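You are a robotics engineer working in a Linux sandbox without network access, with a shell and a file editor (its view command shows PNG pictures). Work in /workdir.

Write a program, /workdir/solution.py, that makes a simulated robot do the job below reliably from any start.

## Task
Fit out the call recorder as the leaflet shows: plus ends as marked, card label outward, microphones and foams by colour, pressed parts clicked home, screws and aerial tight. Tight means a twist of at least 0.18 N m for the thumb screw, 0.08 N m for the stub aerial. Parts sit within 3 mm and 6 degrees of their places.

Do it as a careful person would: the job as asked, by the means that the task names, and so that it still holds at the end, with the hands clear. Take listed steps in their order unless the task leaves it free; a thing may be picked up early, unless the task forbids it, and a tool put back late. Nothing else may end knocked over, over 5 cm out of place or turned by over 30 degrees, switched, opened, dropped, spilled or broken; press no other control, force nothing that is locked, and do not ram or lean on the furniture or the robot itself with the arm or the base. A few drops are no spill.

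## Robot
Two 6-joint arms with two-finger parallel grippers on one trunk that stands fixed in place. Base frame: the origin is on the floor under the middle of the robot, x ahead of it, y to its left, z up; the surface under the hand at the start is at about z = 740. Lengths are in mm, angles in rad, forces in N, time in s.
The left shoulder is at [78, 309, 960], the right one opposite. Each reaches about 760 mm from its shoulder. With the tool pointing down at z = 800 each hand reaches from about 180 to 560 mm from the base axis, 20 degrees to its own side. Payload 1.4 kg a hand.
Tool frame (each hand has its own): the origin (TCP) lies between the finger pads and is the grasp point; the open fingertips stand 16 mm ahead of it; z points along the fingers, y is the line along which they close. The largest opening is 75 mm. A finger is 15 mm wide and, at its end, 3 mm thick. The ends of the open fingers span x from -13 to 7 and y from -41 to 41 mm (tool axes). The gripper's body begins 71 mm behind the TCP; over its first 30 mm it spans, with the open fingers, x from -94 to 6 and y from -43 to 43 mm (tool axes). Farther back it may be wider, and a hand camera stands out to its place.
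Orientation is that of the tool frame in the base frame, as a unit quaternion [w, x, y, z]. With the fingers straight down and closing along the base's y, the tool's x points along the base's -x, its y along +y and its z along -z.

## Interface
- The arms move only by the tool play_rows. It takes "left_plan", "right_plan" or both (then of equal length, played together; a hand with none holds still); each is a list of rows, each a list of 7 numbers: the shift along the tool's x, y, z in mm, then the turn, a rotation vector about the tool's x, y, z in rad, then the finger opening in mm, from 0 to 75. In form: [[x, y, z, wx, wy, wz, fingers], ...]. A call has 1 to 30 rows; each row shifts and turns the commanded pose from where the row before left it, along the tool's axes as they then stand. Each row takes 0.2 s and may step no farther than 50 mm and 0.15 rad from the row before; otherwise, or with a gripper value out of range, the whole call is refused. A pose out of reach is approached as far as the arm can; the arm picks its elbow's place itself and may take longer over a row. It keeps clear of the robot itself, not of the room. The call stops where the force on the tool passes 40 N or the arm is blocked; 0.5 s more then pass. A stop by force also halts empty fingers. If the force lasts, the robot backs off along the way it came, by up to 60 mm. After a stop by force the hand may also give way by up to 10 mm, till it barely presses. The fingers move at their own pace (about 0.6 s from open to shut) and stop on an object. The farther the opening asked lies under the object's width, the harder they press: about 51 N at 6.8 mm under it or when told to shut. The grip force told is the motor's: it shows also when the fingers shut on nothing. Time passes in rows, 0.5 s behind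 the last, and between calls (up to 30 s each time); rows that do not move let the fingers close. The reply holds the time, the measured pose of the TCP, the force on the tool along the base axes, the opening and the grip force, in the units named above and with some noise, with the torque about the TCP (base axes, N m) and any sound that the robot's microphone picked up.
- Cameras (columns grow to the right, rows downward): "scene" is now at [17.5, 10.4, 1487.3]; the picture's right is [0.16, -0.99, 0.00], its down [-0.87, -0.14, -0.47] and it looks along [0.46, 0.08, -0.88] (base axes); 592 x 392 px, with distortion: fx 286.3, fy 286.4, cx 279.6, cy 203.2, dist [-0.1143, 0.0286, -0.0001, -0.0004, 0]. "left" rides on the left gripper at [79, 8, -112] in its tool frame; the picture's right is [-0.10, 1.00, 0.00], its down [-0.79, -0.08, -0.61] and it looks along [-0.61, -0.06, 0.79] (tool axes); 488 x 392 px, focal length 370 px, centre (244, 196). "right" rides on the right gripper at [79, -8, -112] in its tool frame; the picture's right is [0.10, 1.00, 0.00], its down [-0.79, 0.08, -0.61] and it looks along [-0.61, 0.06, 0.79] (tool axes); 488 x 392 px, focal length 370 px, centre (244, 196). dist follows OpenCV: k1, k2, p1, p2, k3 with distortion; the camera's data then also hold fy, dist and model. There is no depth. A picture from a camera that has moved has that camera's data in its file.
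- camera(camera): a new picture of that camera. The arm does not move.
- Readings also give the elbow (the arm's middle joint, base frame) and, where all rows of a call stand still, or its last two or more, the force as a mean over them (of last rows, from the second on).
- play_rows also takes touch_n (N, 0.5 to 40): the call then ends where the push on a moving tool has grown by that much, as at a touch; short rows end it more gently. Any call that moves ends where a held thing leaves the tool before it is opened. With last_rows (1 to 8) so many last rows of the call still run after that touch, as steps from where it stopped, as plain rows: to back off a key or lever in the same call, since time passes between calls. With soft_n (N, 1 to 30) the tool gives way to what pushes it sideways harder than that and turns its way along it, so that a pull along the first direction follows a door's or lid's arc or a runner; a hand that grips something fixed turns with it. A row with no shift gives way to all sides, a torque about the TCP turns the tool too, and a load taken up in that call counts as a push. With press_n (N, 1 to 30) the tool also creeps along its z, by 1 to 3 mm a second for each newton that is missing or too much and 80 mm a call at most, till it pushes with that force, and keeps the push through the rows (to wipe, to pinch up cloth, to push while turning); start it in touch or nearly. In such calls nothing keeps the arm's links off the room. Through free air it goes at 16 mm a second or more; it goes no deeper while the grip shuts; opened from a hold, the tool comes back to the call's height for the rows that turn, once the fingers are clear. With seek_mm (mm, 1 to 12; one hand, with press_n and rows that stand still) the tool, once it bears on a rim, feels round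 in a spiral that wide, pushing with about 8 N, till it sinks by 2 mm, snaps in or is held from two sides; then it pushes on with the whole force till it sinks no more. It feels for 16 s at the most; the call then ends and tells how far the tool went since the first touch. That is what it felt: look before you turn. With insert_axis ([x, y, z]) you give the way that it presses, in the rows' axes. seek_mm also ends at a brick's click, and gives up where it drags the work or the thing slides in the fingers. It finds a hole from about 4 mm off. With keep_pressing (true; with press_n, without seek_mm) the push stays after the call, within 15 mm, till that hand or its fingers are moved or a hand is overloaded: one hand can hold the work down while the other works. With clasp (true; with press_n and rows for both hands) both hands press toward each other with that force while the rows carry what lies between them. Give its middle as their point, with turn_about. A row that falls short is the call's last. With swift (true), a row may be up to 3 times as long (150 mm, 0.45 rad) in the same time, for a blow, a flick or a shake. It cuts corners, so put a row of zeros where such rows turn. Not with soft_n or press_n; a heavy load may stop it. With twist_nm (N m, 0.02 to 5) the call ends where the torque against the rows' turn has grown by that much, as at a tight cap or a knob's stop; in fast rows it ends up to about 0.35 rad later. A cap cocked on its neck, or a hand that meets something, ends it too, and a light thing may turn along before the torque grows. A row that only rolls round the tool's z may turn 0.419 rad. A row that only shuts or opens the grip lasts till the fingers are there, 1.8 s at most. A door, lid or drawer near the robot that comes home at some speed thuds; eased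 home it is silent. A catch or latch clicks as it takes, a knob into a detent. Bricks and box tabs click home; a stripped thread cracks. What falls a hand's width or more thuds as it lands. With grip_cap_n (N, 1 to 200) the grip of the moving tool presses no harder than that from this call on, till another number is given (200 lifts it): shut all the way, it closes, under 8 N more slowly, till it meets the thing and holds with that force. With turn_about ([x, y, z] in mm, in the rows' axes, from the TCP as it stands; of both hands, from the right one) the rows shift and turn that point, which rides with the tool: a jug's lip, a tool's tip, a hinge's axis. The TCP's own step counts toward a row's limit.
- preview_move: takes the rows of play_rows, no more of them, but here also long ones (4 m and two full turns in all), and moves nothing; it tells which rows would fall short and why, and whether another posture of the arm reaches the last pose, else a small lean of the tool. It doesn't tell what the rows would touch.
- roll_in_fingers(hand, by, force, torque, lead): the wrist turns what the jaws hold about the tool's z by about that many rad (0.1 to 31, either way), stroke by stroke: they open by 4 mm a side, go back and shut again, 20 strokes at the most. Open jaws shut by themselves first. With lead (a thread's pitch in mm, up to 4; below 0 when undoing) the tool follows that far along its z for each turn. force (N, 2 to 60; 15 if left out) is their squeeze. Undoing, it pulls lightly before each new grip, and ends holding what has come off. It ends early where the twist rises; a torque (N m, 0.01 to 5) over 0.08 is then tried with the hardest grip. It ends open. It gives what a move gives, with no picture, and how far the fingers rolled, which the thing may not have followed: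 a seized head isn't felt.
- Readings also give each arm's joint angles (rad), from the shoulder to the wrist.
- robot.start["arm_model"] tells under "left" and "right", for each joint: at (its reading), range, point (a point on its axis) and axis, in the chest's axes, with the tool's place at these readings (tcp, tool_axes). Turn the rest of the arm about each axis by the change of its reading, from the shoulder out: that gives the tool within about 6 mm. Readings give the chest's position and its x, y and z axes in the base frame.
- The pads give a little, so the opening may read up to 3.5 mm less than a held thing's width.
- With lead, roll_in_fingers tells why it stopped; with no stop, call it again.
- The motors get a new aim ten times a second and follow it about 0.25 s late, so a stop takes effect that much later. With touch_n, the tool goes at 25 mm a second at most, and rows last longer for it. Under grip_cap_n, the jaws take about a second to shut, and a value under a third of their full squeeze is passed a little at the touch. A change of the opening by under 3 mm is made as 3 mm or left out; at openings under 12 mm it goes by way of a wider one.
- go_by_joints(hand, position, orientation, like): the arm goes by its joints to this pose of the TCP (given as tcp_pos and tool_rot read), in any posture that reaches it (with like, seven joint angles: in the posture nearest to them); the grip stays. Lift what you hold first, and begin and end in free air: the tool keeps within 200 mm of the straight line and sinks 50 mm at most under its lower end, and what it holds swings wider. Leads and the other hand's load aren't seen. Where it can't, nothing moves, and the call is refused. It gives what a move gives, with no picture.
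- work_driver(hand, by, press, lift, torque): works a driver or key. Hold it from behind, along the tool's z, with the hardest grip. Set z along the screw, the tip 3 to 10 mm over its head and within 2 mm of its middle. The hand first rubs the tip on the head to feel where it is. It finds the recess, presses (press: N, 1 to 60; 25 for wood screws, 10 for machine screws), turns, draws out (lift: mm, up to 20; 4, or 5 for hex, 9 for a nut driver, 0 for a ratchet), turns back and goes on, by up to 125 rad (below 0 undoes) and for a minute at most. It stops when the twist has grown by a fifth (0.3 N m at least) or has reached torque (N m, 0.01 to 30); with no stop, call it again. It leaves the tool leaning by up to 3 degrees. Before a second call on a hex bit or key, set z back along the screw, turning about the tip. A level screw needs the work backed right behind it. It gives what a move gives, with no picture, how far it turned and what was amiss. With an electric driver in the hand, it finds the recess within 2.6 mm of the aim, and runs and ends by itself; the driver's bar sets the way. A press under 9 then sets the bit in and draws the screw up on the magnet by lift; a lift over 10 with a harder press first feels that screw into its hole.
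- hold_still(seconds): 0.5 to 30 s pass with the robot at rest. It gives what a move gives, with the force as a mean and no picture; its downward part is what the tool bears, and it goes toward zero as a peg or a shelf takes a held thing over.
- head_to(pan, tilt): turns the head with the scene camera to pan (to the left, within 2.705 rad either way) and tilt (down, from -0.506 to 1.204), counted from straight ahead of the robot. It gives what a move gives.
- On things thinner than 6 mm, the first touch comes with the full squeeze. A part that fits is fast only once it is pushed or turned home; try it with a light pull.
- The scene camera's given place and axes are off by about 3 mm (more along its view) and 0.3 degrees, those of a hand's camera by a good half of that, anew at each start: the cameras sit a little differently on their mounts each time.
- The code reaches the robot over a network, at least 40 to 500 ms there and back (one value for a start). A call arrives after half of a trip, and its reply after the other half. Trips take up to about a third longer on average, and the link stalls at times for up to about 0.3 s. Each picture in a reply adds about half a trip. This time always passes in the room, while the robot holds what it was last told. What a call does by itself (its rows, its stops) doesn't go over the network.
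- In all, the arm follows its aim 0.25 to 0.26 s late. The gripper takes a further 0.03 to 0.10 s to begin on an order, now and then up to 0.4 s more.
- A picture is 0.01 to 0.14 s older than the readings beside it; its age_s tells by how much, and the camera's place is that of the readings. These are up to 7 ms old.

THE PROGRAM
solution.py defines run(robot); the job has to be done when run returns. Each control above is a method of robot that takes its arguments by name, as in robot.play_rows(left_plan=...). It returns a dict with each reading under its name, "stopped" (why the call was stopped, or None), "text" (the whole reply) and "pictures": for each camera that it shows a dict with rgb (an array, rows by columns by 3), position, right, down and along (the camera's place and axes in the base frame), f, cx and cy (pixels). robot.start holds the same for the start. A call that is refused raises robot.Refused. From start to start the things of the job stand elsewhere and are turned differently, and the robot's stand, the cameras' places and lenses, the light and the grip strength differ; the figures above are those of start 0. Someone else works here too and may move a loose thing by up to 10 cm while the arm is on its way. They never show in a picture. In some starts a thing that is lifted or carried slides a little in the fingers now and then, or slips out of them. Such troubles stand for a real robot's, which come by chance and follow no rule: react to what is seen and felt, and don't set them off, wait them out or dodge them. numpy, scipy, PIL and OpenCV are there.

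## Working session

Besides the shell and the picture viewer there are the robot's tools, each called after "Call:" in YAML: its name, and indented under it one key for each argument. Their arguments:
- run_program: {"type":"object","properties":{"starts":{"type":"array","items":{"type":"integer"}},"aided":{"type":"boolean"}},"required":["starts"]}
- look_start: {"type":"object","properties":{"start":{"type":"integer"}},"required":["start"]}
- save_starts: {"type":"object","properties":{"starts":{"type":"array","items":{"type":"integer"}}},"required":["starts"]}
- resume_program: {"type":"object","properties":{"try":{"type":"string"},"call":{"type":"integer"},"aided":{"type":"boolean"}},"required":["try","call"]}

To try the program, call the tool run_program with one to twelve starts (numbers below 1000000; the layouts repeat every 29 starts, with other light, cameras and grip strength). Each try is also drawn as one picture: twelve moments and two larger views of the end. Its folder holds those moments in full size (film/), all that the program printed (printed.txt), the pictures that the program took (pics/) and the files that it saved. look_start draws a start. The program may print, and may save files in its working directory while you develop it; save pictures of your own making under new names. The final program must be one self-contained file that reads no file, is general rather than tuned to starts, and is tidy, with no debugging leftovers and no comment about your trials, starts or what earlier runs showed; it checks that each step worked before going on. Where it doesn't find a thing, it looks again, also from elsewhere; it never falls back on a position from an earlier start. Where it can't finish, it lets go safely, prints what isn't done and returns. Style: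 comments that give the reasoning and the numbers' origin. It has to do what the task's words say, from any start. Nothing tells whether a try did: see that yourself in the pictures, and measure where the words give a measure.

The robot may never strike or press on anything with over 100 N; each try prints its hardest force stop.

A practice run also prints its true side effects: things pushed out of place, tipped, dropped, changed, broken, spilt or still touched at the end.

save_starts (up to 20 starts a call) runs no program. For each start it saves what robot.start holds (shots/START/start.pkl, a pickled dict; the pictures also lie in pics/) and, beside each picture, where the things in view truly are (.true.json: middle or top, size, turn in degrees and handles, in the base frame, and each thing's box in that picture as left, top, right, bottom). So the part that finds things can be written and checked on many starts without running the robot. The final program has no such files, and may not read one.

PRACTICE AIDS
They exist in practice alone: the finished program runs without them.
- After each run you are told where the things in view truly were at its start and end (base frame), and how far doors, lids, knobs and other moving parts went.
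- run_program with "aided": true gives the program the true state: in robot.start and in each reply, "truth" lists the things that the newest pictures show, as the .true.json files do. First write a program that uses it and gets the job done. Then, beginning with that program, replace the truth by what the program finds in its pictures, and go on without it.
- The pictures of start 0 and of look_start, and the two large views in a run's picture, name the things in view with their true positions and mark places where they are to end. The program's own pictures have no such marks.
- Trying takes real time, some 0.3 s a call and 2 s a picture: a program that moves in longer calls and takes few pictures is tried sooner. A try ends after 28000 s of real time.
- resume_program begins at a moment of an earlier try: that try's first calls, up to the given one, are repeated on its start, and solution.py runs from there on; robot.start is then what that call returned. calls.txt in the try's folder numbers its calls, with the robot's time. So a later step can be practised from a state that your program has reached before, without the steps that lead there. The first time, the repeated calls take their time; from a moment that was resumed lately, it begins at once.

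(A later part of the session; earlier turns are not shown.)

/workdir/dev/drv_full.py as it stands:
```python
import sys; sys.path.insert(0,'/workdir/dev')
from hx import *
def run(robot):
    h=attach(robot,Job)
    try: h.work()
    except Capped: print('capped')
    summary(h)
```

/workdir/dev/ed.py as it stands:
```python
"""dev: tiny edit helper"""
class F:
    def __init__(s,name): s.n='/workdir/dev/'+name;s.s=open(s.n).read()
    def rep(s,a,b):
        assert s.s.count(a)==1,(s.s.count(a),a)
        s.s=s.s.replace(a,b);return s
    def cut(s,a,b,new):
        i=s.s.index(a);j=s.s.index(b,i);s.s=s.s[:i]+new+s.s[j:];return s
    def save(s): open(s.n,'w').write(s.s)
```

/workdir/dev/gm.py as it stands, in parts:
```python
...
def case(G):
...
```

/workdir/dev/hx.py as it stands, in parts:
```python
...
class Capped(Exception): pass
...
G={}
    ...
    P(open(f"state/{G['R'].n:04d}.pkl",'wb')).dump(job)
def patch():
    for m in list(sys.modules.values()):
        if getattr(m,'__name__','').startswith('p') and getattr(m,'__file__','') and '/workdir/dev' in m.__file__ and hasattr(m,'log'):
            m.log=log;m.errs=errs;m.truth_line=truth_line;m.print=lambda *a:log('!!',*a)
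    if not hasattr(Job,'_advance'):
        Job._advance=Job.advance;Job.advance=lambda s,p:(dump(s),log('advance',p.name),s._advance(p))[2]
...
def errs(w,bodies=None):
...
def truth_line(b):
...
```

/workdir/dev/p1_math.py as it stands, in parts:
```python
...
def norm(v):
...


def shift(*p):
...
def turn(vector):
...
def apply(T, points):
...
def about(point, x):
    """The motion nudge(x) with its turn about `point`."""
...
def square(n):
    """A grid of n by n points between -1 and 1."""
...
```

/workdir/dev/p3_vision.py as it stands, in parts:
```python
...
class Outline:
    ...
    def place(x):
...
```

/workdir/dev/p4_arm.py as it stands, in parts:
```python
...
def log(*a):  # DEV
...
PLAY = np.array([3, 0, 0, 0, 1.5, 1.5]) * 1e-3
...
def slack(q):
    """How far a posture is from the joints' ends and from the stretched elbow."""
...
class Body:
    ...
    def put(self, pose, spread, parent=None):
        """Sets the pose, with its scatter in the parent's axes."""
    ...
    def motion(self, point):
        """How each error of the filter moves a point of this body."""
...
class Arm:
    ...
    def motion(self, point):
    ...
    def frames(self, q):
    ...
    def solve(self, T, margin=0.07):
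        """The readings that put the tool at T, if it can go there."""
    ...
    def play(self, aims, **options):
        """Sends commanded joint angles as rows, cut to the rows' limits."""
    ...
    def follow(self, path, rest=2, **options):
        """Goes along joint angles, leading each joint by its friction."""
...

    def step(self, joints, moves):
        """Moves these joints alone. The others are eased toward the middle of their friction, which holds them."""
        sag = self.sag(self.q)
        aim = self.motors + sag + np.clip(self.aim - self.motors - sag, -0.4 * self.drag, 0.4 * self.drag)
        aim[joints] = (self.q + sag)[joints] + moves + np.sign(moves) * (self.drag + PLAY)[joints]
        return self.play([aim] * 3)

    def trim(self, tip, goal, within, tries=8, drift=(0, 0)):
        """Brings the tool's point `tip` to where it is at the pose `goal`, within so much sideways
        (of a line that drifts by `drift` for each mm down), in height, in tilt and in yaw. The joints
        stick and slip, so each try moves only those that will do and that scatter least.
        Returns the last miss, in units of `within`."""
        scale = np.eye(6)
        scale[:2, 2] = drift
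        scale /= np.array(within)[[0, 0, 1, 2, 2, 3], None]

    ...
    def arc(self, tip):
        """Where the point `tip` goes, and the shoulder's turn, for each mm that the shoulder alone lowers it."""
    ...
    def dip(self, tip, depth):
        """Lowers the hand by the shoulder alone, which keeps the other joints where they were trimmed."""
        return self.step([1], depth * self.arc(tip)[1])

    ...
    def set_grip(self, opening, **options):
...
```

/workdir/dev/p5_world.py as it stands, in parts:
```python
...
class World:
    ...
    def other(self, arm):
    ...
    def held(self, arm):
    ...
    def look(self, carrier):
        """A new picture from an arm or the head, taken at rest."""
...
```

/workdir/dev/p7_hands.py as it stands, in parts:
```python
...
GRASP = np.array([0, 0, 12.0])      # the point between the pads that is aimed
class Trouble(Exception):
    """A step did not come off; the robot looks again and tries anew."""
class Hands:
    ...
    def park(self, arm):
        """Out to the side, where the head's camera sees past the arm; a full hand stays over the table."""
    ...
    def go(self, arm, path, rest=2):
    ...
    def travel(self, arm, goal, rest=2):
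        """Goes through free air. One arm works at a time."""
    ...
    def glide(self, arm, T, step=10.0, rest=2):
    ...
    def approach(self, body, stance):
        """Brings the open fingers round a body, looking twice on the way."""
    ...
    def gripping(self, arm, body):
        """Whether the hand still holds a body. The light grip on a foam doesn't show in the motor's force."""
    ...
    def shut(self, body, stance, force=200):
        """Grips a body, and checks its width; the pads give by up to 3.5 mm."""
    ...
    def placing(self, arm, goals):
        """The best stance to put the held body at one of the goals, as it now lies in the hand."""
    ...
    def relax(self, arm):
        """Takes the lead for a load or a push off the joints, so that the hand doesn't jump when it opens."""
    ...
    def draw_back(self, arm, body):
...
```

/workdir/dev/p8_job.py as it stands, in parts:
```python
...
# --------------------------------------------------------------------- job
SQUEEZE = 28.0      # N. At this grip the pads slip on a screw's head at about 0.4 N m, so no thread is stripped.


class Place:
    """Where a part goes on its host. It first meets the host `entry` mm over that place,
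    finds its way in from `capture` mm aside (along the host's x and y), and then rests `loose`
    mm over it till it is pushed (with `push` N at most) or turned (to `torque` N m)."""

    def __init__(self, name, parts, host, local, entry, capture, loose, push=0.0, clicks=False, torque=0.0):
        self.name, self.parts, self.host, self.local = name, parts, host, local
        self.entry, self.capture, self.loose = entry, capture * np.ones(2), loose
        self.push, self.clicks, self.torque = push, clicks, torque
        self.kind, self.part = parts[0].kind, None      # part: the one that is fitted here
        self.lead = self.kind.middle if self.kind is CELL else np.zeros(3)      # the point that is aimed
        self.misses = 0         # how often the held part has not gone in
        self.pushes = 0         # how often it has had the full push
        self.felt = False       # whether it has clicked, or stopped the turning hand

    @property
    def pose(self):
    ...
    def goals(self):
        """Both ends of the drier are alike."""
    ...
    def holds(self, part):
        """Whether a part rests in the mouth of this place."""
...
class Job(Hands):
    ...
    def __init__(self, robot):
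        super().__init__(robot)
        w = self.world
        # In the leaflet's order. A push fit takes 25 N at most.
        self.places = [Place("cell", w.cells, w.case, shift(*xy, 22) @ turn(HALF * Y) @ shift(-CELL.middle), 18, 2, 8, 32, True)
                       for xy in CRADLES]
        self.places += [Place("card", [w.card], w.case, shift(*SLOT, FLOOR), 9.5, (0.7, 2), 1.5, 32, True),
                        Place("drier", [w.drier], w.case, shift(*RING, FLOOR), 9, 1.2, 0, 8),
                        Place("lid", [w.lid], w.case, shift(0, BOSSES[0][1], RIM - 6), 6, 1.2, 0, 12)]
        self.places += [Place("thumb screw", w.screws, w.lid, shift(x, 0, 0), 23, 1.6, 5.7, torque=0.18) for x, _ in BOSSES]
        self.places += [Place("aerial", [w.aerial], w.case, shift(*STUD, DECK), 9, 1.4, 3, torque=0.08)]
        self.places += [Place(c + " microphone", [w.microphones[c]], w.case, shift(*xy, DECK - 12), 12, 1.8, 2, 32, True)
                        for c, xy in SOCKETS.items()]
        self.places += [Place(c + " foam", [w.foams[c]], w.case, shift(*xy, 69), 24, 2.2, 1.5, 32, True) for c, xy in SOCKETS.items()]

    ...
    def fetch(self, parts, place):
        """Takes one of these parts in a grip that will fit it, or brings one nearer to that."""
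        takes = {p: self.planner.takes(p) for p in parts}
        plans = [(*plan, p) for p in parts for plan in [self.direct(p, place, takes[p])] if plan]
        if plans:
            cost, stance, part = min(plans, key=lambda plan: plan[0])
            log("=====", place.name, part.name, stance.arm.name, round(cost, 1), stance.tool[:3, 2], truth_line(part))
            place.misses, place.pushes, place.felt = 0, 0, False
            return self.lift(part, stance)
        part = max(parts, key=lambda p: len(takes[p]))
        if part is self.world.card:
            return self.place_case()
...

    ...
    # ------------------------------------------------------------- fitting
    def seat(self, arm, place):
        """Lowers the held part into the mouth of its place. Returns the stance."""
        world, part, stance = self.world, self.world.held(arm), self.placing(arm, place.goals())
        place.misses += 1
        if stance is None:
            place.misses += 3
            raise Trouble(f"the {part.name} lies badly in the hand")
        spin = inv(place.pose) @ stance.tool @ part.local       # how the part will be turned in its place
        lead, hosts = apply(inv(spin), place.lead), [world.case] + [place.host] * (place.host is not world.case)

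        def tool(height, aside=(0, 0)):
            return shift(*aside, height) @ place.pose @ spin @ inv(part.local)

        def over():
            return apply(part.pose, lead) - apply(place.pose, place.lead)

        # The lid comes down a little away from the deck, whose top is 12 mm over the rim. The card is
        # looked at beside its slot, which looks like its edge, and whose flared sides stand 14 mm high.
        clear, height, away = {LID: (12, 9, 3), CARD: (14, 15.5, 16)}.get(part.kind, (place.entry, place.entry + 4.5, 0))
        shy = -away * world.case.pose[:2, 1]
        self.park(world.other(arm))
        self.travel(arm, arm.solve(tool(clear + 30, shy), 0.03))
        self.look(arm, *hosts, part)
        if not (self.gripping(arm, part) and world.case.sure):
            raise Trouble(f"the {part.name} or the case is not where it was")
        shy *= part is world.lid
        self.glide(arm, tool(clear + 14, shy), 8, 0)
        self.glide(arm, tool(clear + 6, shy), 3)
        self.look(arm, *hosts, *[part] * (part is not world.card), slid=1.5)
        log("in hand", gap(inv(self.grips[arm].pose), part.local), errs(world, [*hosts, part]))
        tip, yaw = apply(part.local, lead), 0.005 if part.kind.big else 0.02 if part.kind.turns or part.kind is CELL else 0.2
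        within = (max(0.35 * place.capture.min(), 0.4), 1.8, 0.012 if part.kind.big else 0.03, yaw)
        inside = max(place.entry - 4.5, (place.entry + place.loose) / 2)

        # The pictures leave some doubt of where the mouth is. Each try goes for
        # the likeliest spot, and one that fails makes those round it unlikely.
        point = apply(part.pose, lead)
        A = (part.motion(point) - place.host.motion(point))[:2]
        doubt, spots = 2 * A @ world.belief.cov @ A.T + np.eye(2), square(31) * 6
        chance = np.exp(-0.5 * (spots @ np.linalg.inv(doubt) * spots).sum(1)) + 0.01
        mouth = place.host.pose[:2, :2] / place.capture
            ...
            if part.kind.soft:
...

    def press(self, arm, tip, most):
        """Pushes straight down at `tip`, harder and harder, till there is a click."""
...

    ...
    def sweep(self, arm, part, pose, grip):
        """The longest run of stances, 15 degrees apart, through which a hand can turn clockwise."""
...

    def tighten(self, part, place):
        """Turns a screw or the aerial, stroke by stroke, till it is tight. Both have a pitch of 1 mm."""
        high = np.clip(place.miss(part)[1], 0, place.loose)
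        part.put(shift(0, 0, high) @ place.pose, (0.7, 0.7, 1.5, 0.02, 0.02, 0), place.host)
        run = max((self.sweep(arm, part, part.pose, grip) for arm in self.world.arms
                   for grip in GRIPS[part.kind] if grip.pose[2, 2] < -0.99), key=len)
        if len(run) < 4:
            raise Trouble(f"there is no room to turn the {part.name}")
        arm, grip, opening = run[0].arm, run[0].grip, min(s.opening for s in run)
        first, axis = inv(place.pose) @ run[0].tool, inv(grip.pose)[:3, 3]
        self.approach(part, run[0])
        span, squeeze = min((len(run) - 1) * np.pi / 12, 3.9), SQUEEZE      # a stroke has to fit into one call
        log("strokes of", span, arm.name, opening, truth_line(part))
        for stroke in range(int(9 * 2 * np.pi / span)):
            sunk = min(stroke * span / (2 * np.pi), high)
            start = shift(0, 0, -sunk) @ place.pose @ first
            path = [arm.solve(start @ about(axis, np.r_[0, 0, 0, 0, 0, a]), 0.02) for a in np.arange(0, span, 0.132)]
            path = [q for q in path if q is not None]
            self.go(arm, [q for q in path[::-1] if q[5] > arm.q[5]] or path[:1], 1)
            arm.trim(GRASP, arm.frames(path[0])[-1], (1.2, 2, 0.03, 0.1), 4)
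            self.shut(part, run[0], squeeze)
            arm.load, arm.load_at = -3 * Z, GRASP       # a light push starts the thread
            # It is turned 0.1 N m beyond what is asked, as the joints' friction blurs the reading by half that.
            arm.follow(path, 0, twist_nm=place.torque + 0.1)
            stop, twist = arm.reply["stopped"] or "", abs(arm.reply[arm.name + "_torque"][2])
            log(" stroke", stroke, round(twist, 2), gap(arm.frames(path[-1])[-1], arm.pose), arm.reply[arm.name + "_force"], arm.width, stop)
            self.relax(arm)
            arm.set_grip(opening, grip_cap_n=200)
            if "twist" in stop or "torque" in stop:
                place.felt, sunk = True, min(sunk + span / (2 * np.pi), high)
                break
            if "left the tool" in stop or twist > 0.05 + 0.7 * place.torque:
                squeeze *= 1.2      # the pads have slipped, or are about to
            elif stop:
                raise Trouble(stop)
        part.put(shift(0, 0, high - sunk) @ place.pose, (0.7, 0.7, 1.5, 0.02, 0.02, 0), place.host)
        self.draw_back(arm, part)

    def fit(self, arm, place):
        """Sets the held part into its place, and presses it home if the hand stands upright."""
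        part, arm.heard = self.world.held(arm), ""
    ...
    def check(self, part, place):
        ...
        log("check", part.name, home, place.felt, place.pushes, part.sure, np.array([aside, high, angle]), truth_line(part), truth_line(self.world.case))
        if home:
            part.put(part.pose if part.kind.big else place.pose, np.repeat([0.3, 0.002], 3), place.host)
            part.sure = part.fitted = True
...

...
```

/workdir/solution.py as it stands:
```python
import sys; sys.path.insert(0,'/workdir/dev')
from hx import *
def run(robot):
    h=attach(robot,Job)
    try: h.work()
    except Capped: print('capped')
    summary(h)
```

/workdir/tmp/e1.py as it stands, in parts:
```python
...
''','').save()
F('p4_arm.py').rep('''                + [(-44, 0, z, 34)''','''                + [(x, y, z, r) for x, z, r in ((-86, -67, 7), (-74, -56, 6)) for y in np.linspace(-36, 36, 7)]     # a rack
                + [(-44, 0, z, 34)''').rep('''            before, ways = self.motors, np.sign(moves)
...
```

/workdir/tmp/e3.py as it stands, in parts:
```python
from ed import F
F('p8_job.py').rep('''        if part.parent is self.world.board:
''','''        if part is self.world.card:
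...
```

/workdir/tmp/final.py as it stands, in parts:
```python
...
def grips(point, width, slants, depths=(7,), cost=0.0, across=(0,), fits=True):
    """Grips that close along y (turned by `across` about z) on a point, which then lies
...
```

```bash
cd /workdir/dev; cat > /tmp/e4.py <<'E'
from ed import F
F('p4_arm.py').cut("    def step(self","    def trim(",'''    def step(self, joints, moves, rows=1):
        """Moves these joints alone. The others are eased toward the middle of their friction, which holds them."""
        sag, shares = self.sag(self.q), np.minimum(np.arange(1, rows + 3) / rows, 1)[:, None]
        aims = np.tile(self.motors + sag + np.clip(self.aim - self.motors - sag, -0.4 * self.drag, 0.4 * self.drag), (rows + 2, 1))
        aims[:, joints] = (self.q + sag)[joints] + shares * moves + np.sign(moves) * (self.drag + PLAY)[joints]
        return self.play(aims)

''').rep('''        """Lowers the hand by the shoulder alone, which keeps the other joints where they were trimmed."""
        return self.step([1], depth * self.arc(tip)[1])''','''        """Lowers the hand, 5 mm a row, by the shoulder alone, which keeps the other joints where they were trimmed."""
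        return self.step([1], np.array([depth * self.arc(tip)[1]]), 1 + int(max(depth, 0) / 5))''').save()
F('p8_job.py').rep("""SQUEEZE = 28.0      # N. At this grip the pads slip on a screw's head at about 0.4 N m, so no thread is stripped.

""","").rep("""        self.felt = False       # whether it has clicked, or stopped the turning hand
""","""        self.turned = 0.0       # how far it has been screwed in, in rad
        self.felt = False       # whether it has clicked, or stopped the turning hand
""").rep("9.5, (0.7, 2), 1.5, 32, True)","15, 2, 1.5, 32, True)").rep("place.misses, place.pushes, place.felt = 0, 0, False","place.misses, place.pushes, place.turned, place.felt = 0, 0, 0.0, False"
).cut("    def seat(self","    def press(self",'''    def seat(self, arm, place):
        """Lowers the held part into the mouth of its place. Returns the stance."""
        world, part, stance = self.world, self.world.held(arm), self.placing(arm, place.goals())
        place.misses += 1
        if stance is None:
            place.misses += 3
            raise Trouble(f"the {part.name} lies badly in the hand")
        spin = inv(place.pose) @ stance.tool @ part.local       # how the part will be turned in its place
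        lead, hosts = apply(inv(spin), place.lead), [world.case] + [place.host] * (place.host is not world.case)
        # The card's slot has flared sides but square ends. So the card goes in aslant, its
        # low corner 2.5 mm short of an end, to which it is then drawn.
        end = max((-1, 1), key=lambda s: slack(arm.solve(place.pose @ turn(0.1 * s * Y) @ spin @ inv(part.local), -9)
                                               )) if part is world.card else 0
        lean = shift(-2.5 * end * X) @ turn(0.1 * end * Y)

        def tool(height, aside=(0, 0)):
            return shift(*aside, height) @ place.pose @ lean @ spin @ inv(part.local)

        def over():
            return apply(part.pose, lead) - apply(place.pose @ lean, place.lead)

        # The lid comes down a little away from the deck, whose top is 12 mm over the rim.
        # The card is looked at beside its slot, which looks like its edge.
        clear, height, away = {LID: (12, 9, 3), CARD: (15, 18, 16)}.get(part.kind, (place.entry, place.entry + 4.5, 0))
        shy = -away * world.case.pose[:2, 1]
        self.park(world.other(arm))
        self.travel(arm, arm.solve(tool(clear + 30, shy), 0.03))
        self.look(arm, *hosts, part)
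        if not (self.gripping(arm, part) and world.case.sure):
            raise Trouble(f"the {part.name} or the case is not where it was")
        shy *= part is world.lid
        self.glide(arm, tool(clear + 14, shy), 8, 0)
        self.glide(arm, tool(clear + 6, shy), 3)
        self.look(arm, *hosts, *[part] * (part is not world.card), slid=1.5)
        log("in hand", gap(inv(self.grips[arm].pose), part.local), errs(world, [*hosts, part]))
        tip, yaw = apply(part.local, lead), 0.005 if part.kind.big else 0.02 if part.kind.turns or part.kind is CELL else 0.2
        within = (max(0.35 * place.capture, 0.4), 1.8, 0.012 if part.kind.big else 0.03, yaw)
        inside = max(place.entry - (3.5 if end else 4.5), (place.entry + place.loose) / 2)

        # The pictures leave some doubt of where the mouth is. Each try goes for
        # the likeliest spot, and one that fails makes those round it unlikely.
        point = apply(part.pose, lead)
        A = (part.motion(point) - place.host.motion(point))[:2]
        doubt, spots = 2 * A @ world.belief.cov @ A.T + np.eye(2), square(31) * 6
        chance = np.exp(-0.5 * (spots @ np.linalg.inv(doubt) * spots).sum(1)) + 0.01
        near = np.linalg.norm(spots[:, None] - spots, axis=-1) < place.capture
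        for _ in range(2 if part.kind.soft else 12):
            if part is world.lid and over()[2] > 11:
                arm.trim(tip, tool(17, shy), (1.2, 2.5, *within[2:]), 4)
                self.glide(arm, tool(8.5, shy), 3)
            aside, drift = spots[(near @ chance).argmax()], arm.arc(tip)[0][:2]
            arm.trim(tip, tool(height, aside - drift * (height - place.entry)), within, drift=drift)
            aside = over()[:2] + drift * (over()[2] - place.entry)
            if part.kind.soft or end:
                arm.dip(tip, over()[2] - place.entry + 2)
                self.glide(arm, tool(place.entry - 10, aside), 2)
            else:
                for _ in range(2):
                    if over()[2] > inside:
                        arm.dip(tip, over()[2] - inside + 4.5)      # on a rim, that presses with some 3 N
            if part.kind.soft:
                # A foam that meets the rim slides in the light grip, which only a picture tells.
                self.look(arm, part, slid=2, guesses=[shift(0, 0, place.entry - over()[2]) @ part.pose])
            log("hop", aside, "->", over(), arm.reply[arm.name + "_force"], np.sqrt(np.diag(doubt)))
            if over()[2] < inside:
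                break
            chance[np.linalg.norm(spots - aside, axis=1) < place.capture] *= 0.15
            arm.dip(tip, over()[2] - height)
        else:
            place.misses += 2 * part.kind.soft      # it has slid as far as the fingers allow
            raise Trouble(f"the {part.name} did not find its way in")
        aside = (aside + over()[:2]) / 2
        if end:
            way = end * place.pose[:3, 0]
            arm.load, arm.load_at = 2 * way, tip
            self.glide(arm, tool(4, aside + 5 * way[:2]), 1.5)
            log("drawn", end, over(), arm.reply[arm.name + "_force"])
            arm.load, lean = 0.5 * way, np.eye(4)
            aside = over()[:2]
        self.glide(arm, tool(place.loose - 4, aside), 3)
        log("glided", over(), arm.reply[arm.name + "_force"])
        if over()[2] > place.loose + 2.5 and "snap" not in arm.heard:
            self.press(arm, tip, 6)
        if over()[2] > place.loose + 3.5 and "snap" not in arm.heard:
            raise Trouble(f"the {part.name} stuck {over()[2]:.0f} mm over its place")
        return stance

''').rep("self.entry, self.capture, self.loose = entry, capture * np.ones(2), loose","self.entry, self.capture, self.loose = entry, capture, loose").rep(
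"""    finds its way in from `capture` mm aside (along the host's x and y), and then rests `loose`
    mm over it till it is pushed (with `push` N at most) or turned (to `torque` N m).\"\"\"""",
"""    finds its way in from `capture` mm aside, and then rests `loose` mm over it till
    it is pushed (with `push` N at most) or turned (to `torque` N m).\"\"\"""").cut("    def tighten(self","    def fit(self",'''    def tighten(self, part, place):
        """Turns a screw or the aerial, stroke by stroke, till it is tight. Both have a pitch of 1 mm."""
        def due():
            return shift(0, 0, max(place.loose - place.turned / (2 * np.pi), 0)) @ place.pose

        part.put(due(), (0.7, 0.7, 1.5, 0.02, 0.02, 0), place.host)
        run = max((self.sweep(arm, part, part.pose, grip) for arm in self.world.arms
                   for grip in GRIPS[part.kind] if grip.pose[2, 2] < -0.99), key=len)
        if len(run) < 4:
            raise Trouble(f"there is no room to turn the {part.name}")
        arm, grip, opening = run[0].arm, run[0].grip, min(s.opening for s in run)
        first, axis = inv(part.pose) @ run[0].tool, inv(grip.pose)[:3, 3]
        self.approach(part, run[0])
        if not place.holds(part):
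            raise Trouble(f"the {part.name} is not in its thread")
        # A stroke has to fit into one call. The pads slip at some 0.015 N m for each newton
        # of grip, so they are set to slip at two or three times the twist asked, which spares the thread.
        span, squeeze, stiff = min((len(run) - 1) * np.pi / 12, 3.9), 10 + 100 * place.torque, 0
        log("strokes of", span, arm.name, opening, truth_line(part))
        for stroke in range(int(2 * np.pi * (place.loose + 3) / span) + 2):
            path = [arm.solve(due() @ first @ about(axis, np.r_[0, 0, 0, 0, 0, a]), 0.02) for a in np.arange(0, span, 0.132)]
            path = [q for q in path if q is not None]
            self.go(arm, [q for q in path[::-1] if q[5] > arm.q[5]] or path[:1], 1)
            arm.trim(GRASP, arm.frames(path[0])[-1], (1.2, 2, 0.03, 0.1), 4)
            self.shut(part, run[0], squeeze)
            arm.load, arm.load_at = -3 * Z, GRASP       # a light push starts the thread
            # It is turned 0.1 N m beyond what is asked, as the joints' friction blurs the reading by half that.
            arm.follow(path, 0, twist_nm=place.torque + 0.1)
            stop, twist = arm.reply["stopped"] or "", abs(arm.reply[arm.name + "_torque"][2])
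            place.turned += abs(path[0][5] - arm.q[5])
            astray = norm((apply(arm.pose, axis) - place.pose[:3, 3])[:2])
            log(" stroke", stroke, round(twist, 2), round(place.turned, 1), gap(arm.frames(path[-1])[-1], arm.pose), arm.reply[arm.name + "_force"], arm.width, stop)
            self.relax(arm)
            arm.set_grip(opening, grip_cap_n=200)
            if astray > 15 or (stop and "torque" not in stop and "left the tool" not in stop):
                raise Trouble(stop or f"the {part.name} does not turn true")
            # A thread can catch for a moment; so it has to be stiff twice running, and more often if that comes early.
            stiff = stiff + 1 if "torque" in stop or twist > place.torque + 0.12 else 0
            if stiff >= (2 if place.turned > 4 * place.loose else 4):
                place.felt = True
                break
            if not stiff and (stop or twist > 0.05 + 0.7 * place.torque):
                squeeze *= 1.2      # the pads have slipped, or are about to
        part.put(due(), (0.7, 0.7, 1.5, 0.02, 0.02, 0), place.host)
        self.draw_back(arm, part)

''').rep("""        if home:
            part.put(""","""        place.felt &= home
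        if home:
            part.put(""").save()
E
PYTHONPATH=.:$PYTHONPATH python /tmp/e4.py; grep -n "def step" -A8 p4_arm.py | head -12; grep -n "arm.step\|\.step(" p*.py
```

```text
348:    def step(self, joints, moves, rows=1):
349-        """Moves these joints alone. The others are eased toward the middle of their friction, which holds them."""
350-        sag, shares = self.sag(self.q), np.minimum(np.arange(1, rows + 3) / rows, 1)[:, None]
351-        aims = np.tile(self.motors + sag + np.clip(self.aim - self.motors - sag, -0.4 * self.drag, 0.4 * self.drag), (rows + 2, 1))
352-        aims[:, joints] = (self.q + sag)[joints] + shares * moves + np.sign(moves) * (self.drag + PLAY)[joints]
353-        return self.play(aims)
354-
355-    def trim(self, tip, goal, within, tries=8, drift=(0, 0)):
356-        """Brings the tool's point `tip` to where it is at the pose `goal`, within so much sideways
p4_arm.py:383:            if np.abs(moves).max() > 0.15 or stuck > 2 or not self.step(joints, moves):
p4_arm.py:401:        return self.step([1], np.array([depth * self.arc(tip)[1]]), 1 + int(max(depth, 0) / 5))
p7_hands.py:283:        arm.step([], np.zeros(0))
```

```bash
cd /workdir/dev; cat > /tmp/e5.py <<'E'
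from ed import F
F('p8_job.py').cut("        world, part, stance = self.world, self.world.held(arm), self.placing","        place.misses += 1",
'''        world, part = self.world, self.world.held(arm)
        # The card's slot has flared sides but square ends. So the card goes in aslant, its
        # low corner 2.5 mm short of an end, to which it is then drawn.
        stance = self.placing(arm, [place.pose @ turn(a * Y) for a in (-0.1, 0.1)] if part is world.card else place.goals())
''').cut("        # The card's slot has flared sides but square ends. So the card goes in aslant, its\n        # low corner 2.5 mm short of an end, to which it is then drawn.\n        end =","        # The lid comes down",
'''        end = np.sign(spin[0, 2]) * (part is world.card)
        spin = shift(-2.5 * end * X) @ spin

        def tool(height, aside=(0, 0)):
            return shift(*aside, height) @ place.pose @ spin @ inv(part.local)

        def over():
            return apply(part.pose, lead) - apply(place.pose @ spin, lead)

''').rep("arm.load, lean = 0.5 * way, np.eye(4)","arm.load, spin = 0.5 * way, np.eye(4)").save()
F('hx.py').rep("m.print=lambda *a:log('!!',*a)","m.print=trouble").rep("def patch():","""def trouble(*a):
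    log('!!',*a);G['tr']=G.get('tr',0)+1
    if G['tr']>G.get('most',99): raise Capped()
def patch():""").save()
E
PYTHONPATH=.:$PYTHONPATH python /tmp/e5.py; sed -i 's/    h=attach(robot,Job)/    h=attach(robot,Job);G["most"]=6;G["cap"]=1700/' drv_full.py; cp drv_full.py ../solution.py; cat ../solution.py; python dry.py 29 38 | cut -c1-400
```

```text
import sys; sys.path.insert(0,'/workdir/dev')
from hx import *
def run(robot):
    h=attach(robot,Job);G["most"]=6;G["cap"]=1700
    try: h.work()
    except Capped: print('capped')
    summary(h)
The recorder is fitted out.
29: L:c10>0(T) R:case40>40(T) L:c30>0 L:c20>0 L:c10>0 L:c415>15 L:card0>0 L:drier0>0(T) R:drier40>50 DRAG:lid[-66.  18.] L:lid40>40(T) L:lid0>0 R:s135>55(turn16) R:s23>3(T) R:s227>45(turn16) R:aerial0>0(turn16) R:re29>65 R:ye15>15 R:rm0>0 R:ym15>15 | case [350. 100.] 120 43 s
The recorder is fitted out.
38: R:case15>15(T) L:c215>15 L:c115>0 L:c421>15 DRAG:cell 3[-97.  26.] L:c345>0(T) R:c30>0 L:card0>0 L:drier0>0 L:lid40>40(T) L:lid15>15 R:s20>0(T) R:s225>65(turn16) L:s10>0(T) L:s135>55(turn16) R:aerial0>0(turn6) R:re16>4(T) R:re39>55 R:ye15>15 R:rm0>0 R:ym0>0 | case [310.   0.] 90 43 s
```

Call:
run_program:
  starts: [59,63,70,78]
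  aided: true

```text
start 59: the program ran to its end; ended at 2080 s after 1210 calls; force stops 0; side effects: none; picture: runs/024_start59/film.png
truly, at the start (base frame, mm): recorder case middle [422.0, 4.0, 764.0], turned -72.0 degrees; drier canister middle [492.0, 211.0, 764.0], turned 74.0 degrees; recorder lid middle [683.0, 143.0, 760.0], turned 98.0 degrees; recorder cell middle [349.0, 271.0, 753.0], turned 112.0 degrees; recorder cell middle [401.0, 369.0, 753.0], turned 142.0 degrees; recorder cell middle [472.0, 404.0, 758.0], turned 110.0 degrees; recorder cell middle [613.0, -18.0, 753.0], turned 174.0 degrees; memory card middle [484.0, 351.0, 765.0], turned -88.0 degrees; thumb screw middle [435.0, -328.0, 770.0], turned -65.0 degrees; thumb screw middle [460.0, -383.0, 770.0], turned -65.0 degrees; stub aerial middle [510.0, -343.0, 804.0], turned -65.0 degrees; red microphone middle [636.0, -117.0, 750.0], turned -36.0 degrees; yellow microphone middle [598.0, -176.0, 750.0], turned 13.0 degrees; red foam windshield middle [382.0, -220.0, 790.0], turned -65.0 degrees; yellow foam windshield middle [407.0, -275.0, 790.0], turned -65.0 degrees; drilled block middle [450.0, -288.0, 759.0], turned -65.0 degrees
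truly, at the end (base frame, mm): recorder case middle [332.0, -21.0, 764.0], turned 105.0 degrees; recorder lid middle [352.0, -16.0, 782.0], turned 105.0 degrees; thumb screw middle [379.0, -114.0, 785.0], turned 94.0 degrees; thumb screw middle [326.0, 83.0, 785.0], turned 99.0 degrees; stub aerial middle [274.0, -36.0, 815.0], turned -148.0 degrees; red microphone middle [296.0, -118.0, 801.0], turned -99.0 degrees; yellow microphone middle [252.0, 46.0, 801.0], turned 83.0 degrees; red foam windshield middle [296.0, -118.0, 829.0], turned 158.0 degrees; yellow foam windshield middle [252.0, 46.0, 829.0], turned -142.0 degrees
t 2080 calls 1210 undone []

start 63: the program ran to its end; ended at 2608 s after 1461 calls; force stops 0; side effects: none; picture: runs/024_start63/film.png
truly, at the start (base frame, mm): recorder case middle [694.0, 59.0, 764.0], turned 28.0 degrees; drier canister middle [475.0, 329.0, 755.0], turned -108.0 degrees; recorder cell middle [341.0, 329.0, 753.0], turned -57.0 degrees; recorder cell middle [395.0, 102.0, 753.0], turned -84.0 degrees; recorder cell middle [525.0, 326.0, 762.0], turned -47.0 degrees; recorder cell middle [435.0, 13.0, 753.0], turned -20.0 degrees; memory card middle [544.0, 394.0, 765.0], turned -93.0 degrees; thumb screw middle [477.0, -243.0, 770.0], turned -104.0 degrees; thumb screw middle [473.0, -362.0, 752.0], turned -111.0 degrees; stub aerial middle [526.0, -302.0, 804.0], turned -104.0 degrees; red microphone middle [719.0, -120.0, 750.0], turned -79.0 degrees; yellow microphone middle [669.0, -234.0, 750.0], turned -134.0 degrees; red foam windshield middle [503.0, -126.0, 790.0], turned -104.0 degrees; yellow foam windshield middle [489.0, -184.0, 790.0], turned -104.0 degrees; cell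 board middle [576.0, 314.0, 750.0], turned -93.0 degrees; drilled block middle [514.0, -221.0, 759.0], turned -104.0 degrees
truly, at the end (base frame, mm): recorder case middle [372.0, 46.0, 764.0], turned 108.0 degrees; recorder lid middle [391.0, 53.0, 782.0], turned 108.0 degrees; thumb screw middle [424.0, -44.0, 785.0], turned 76.0 degrees; thumb screw middle [360.0, 149.0, 785.0], turned -66.0 degrees; stub aerial middle [315.0, 27.0, 815.0], turned 142.0 degrees; red microphone middle [342.0, -54.0, 801.0], turned -35.0 degrees; yellow microphone middle [288.0, 108.0, 801.0], turned -124.0 degrees; red foam windshield middle [342.0, -54.0, 829.0], turned 101.0 degrees; yellow foam windshield middle [288.0, 108.0, 829.0], turned 145.0 degrees
capped
t 2608 calls 1461 undone []

start 70: the program ran to its end; ended at 820 s after 540 calls; force stops 0; side effects: rec card is still touched; picture: runs/024_start70/film.png
truly, at the start (base frame, mm): recorder case middle [485.0, -133.0, 764.0], turned -92.0 degrees; drier canister middle [379.0, 113.0, 755.0], turned -132.0 degrees; recorder lid middle [667.0, 158.0, 760.0], turned -101.0 degrees; recorder cell middle [520.0, 215.0, 762.0], turned -120.0 degrees; recorder cell middle [678.0, -111.0, 753.0], turned -124.0 degrees; recorder cell middle [291.0, -63.0, 753.0], turned 51.0 degrees; recorder cell middle [328.0, -164.0, 753.0], turned 110.0 degrees; memory card middle [449.0, 196.0, 765.0], turned -92.0 degrees; thumb screw middle [424.0, -436.0, 770.0], turned -92.0 degrees; thumb screw middle [430.0, -530.0, 770.0], turned -27.0 degrees; stub aerial middle [484.0, -483.0, 804.0], turned -92.0 degrees; red microphone middle [551.0, -290.0, 750.0], turned -121.0 degrees; yellow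 microphone middle [573.0, -392.0, 750.0], turned 64.0 degrees; red foam windshield middle [426.0, -316.0, 790.0], turned -92.0 degrees; yellow foam windshield middle [424.0, -376.0, 790.0], turned -92.0 degrees; drilled block middle [455.0, -407.0, 759.0], turned -92.0 degrees
truly, at the end (base frame, mm): recorder case middle [374.0, -149.0, 764.0], turned -165.0 degrees; drier canister middle [379.0, 113.0, 755.0], turned -132.0 degrees; recorder lid middle [667.0, 158.0, 760.0], turned -101.0 degrees; recorder cell middle [417.0, -92.0, 762.0], turned -165.0 degrees; recorder cell middle [355.0, -108.0, 763.0], turned -165.0 degrees; recorder cell middle [367.0, -153.0, 762.0], turned -165.0 degrees; recorder cell middle [429.0, -136.0, 762.0], turned -165.0 degrees; memory card middle [292.0, -123.0, 773.0], turned -168.0 degrees; red foam windshield middle [426.0, -316.0, 790.0], turned -92.0 degrees; yellow foam windshield middle [424.0, -376.0, 790.0], turned -92.0 degrees; cell board middle [480.0, 117.0, 750.0], turned -92.0 degrees; drilled block middle [455.0, -407.0, 759.0], turned -92.0 degrees
capped
t 820 calls 540 undone ['card', 'drier', 'lid', 'thumb screw', 'thumb screw', 'aerial', 'red microphone', 'yellow microphone', 'red foam', 'yellow foam']

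start 78: the program ran to its end; ended at 2247 s after 1175 calls; force stops 0; side effects: none; picture: runs/024_start78/film.png
truly, at the start (base frame, mm): recorder case middle [528.0, 94.0, 764.0], turned -79.0 degrees; recorder lid middle [723.0, 232.0, 760.0], turned 85.0 degrees; recorder cell middle [614.0, 298.0, 753.0], turned -101.0 degrees; recorder cell middle [367.0, 193.0, 753.0], turned -28.0 degrees; recorder cell middle [550.0, 543.0, 753.0], turned -22.0 degrees; recorder cell middle [349.0, 283.0, 753.0], turned 83.0 degrees; memory card middle [480.0, 443.0, 765.0], turned -90.0 degrees; thumb screw middle [339.0, -73.0, 749.0], turned -135.0 degrees; thumb screw middle [379.0, -305.0, 752.0], turned -130.0 degrees; stub aerial middle [546.0, -283.0, 804.0], turned -83.0 degrees; red microphone middle [628.0, -105.0, 750.0], turned 77.0 degrees; yellow microphone middle [531.0, -179.0, 790.0], turned -83.0 degrees; red foam windshield middle [462.0, -127.0, 790.0], turned -83.0 degrees; yellow foam windshield middle [469.0, -187.0, 790.0], turned -83.0 degrees; cell board middle [515.0, 365.0, 750.0], turned -90.0 degrees; drilled block middle [505.0, -213.0, 759.0], turned -83.0 degrees
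truly, at the end (base frame, mm): recorder case middle [316.0, -32.0, 764.0], turned 89.0 degrees; recorder lid middle [337.0, -31.0, 782.0], turned 89.0 degrees; thumb screw middle [336.0, -134.0, 785.0], turned 33.0 degrees; thumb screw middle [338.0, 70.0, 786.0], turned 9.0 degrees; stub aerial middle [256.0, -31.0, 815.0], turned 56.0 degrees; red microphone middle [255.0, -116.0, 801.0], turned -64.0 degrees; yellow microphone middle [257.0, 54.0, 801.0], turned 129.0 degrees; red foam windshield middle [255.0, -116.0, 829.0], turned -19.0 degrees; yellow foam windshield middle [257.0, 54.0, 829.0], turned 143.0 degrees
t 2246 calls 1175 undone []
```

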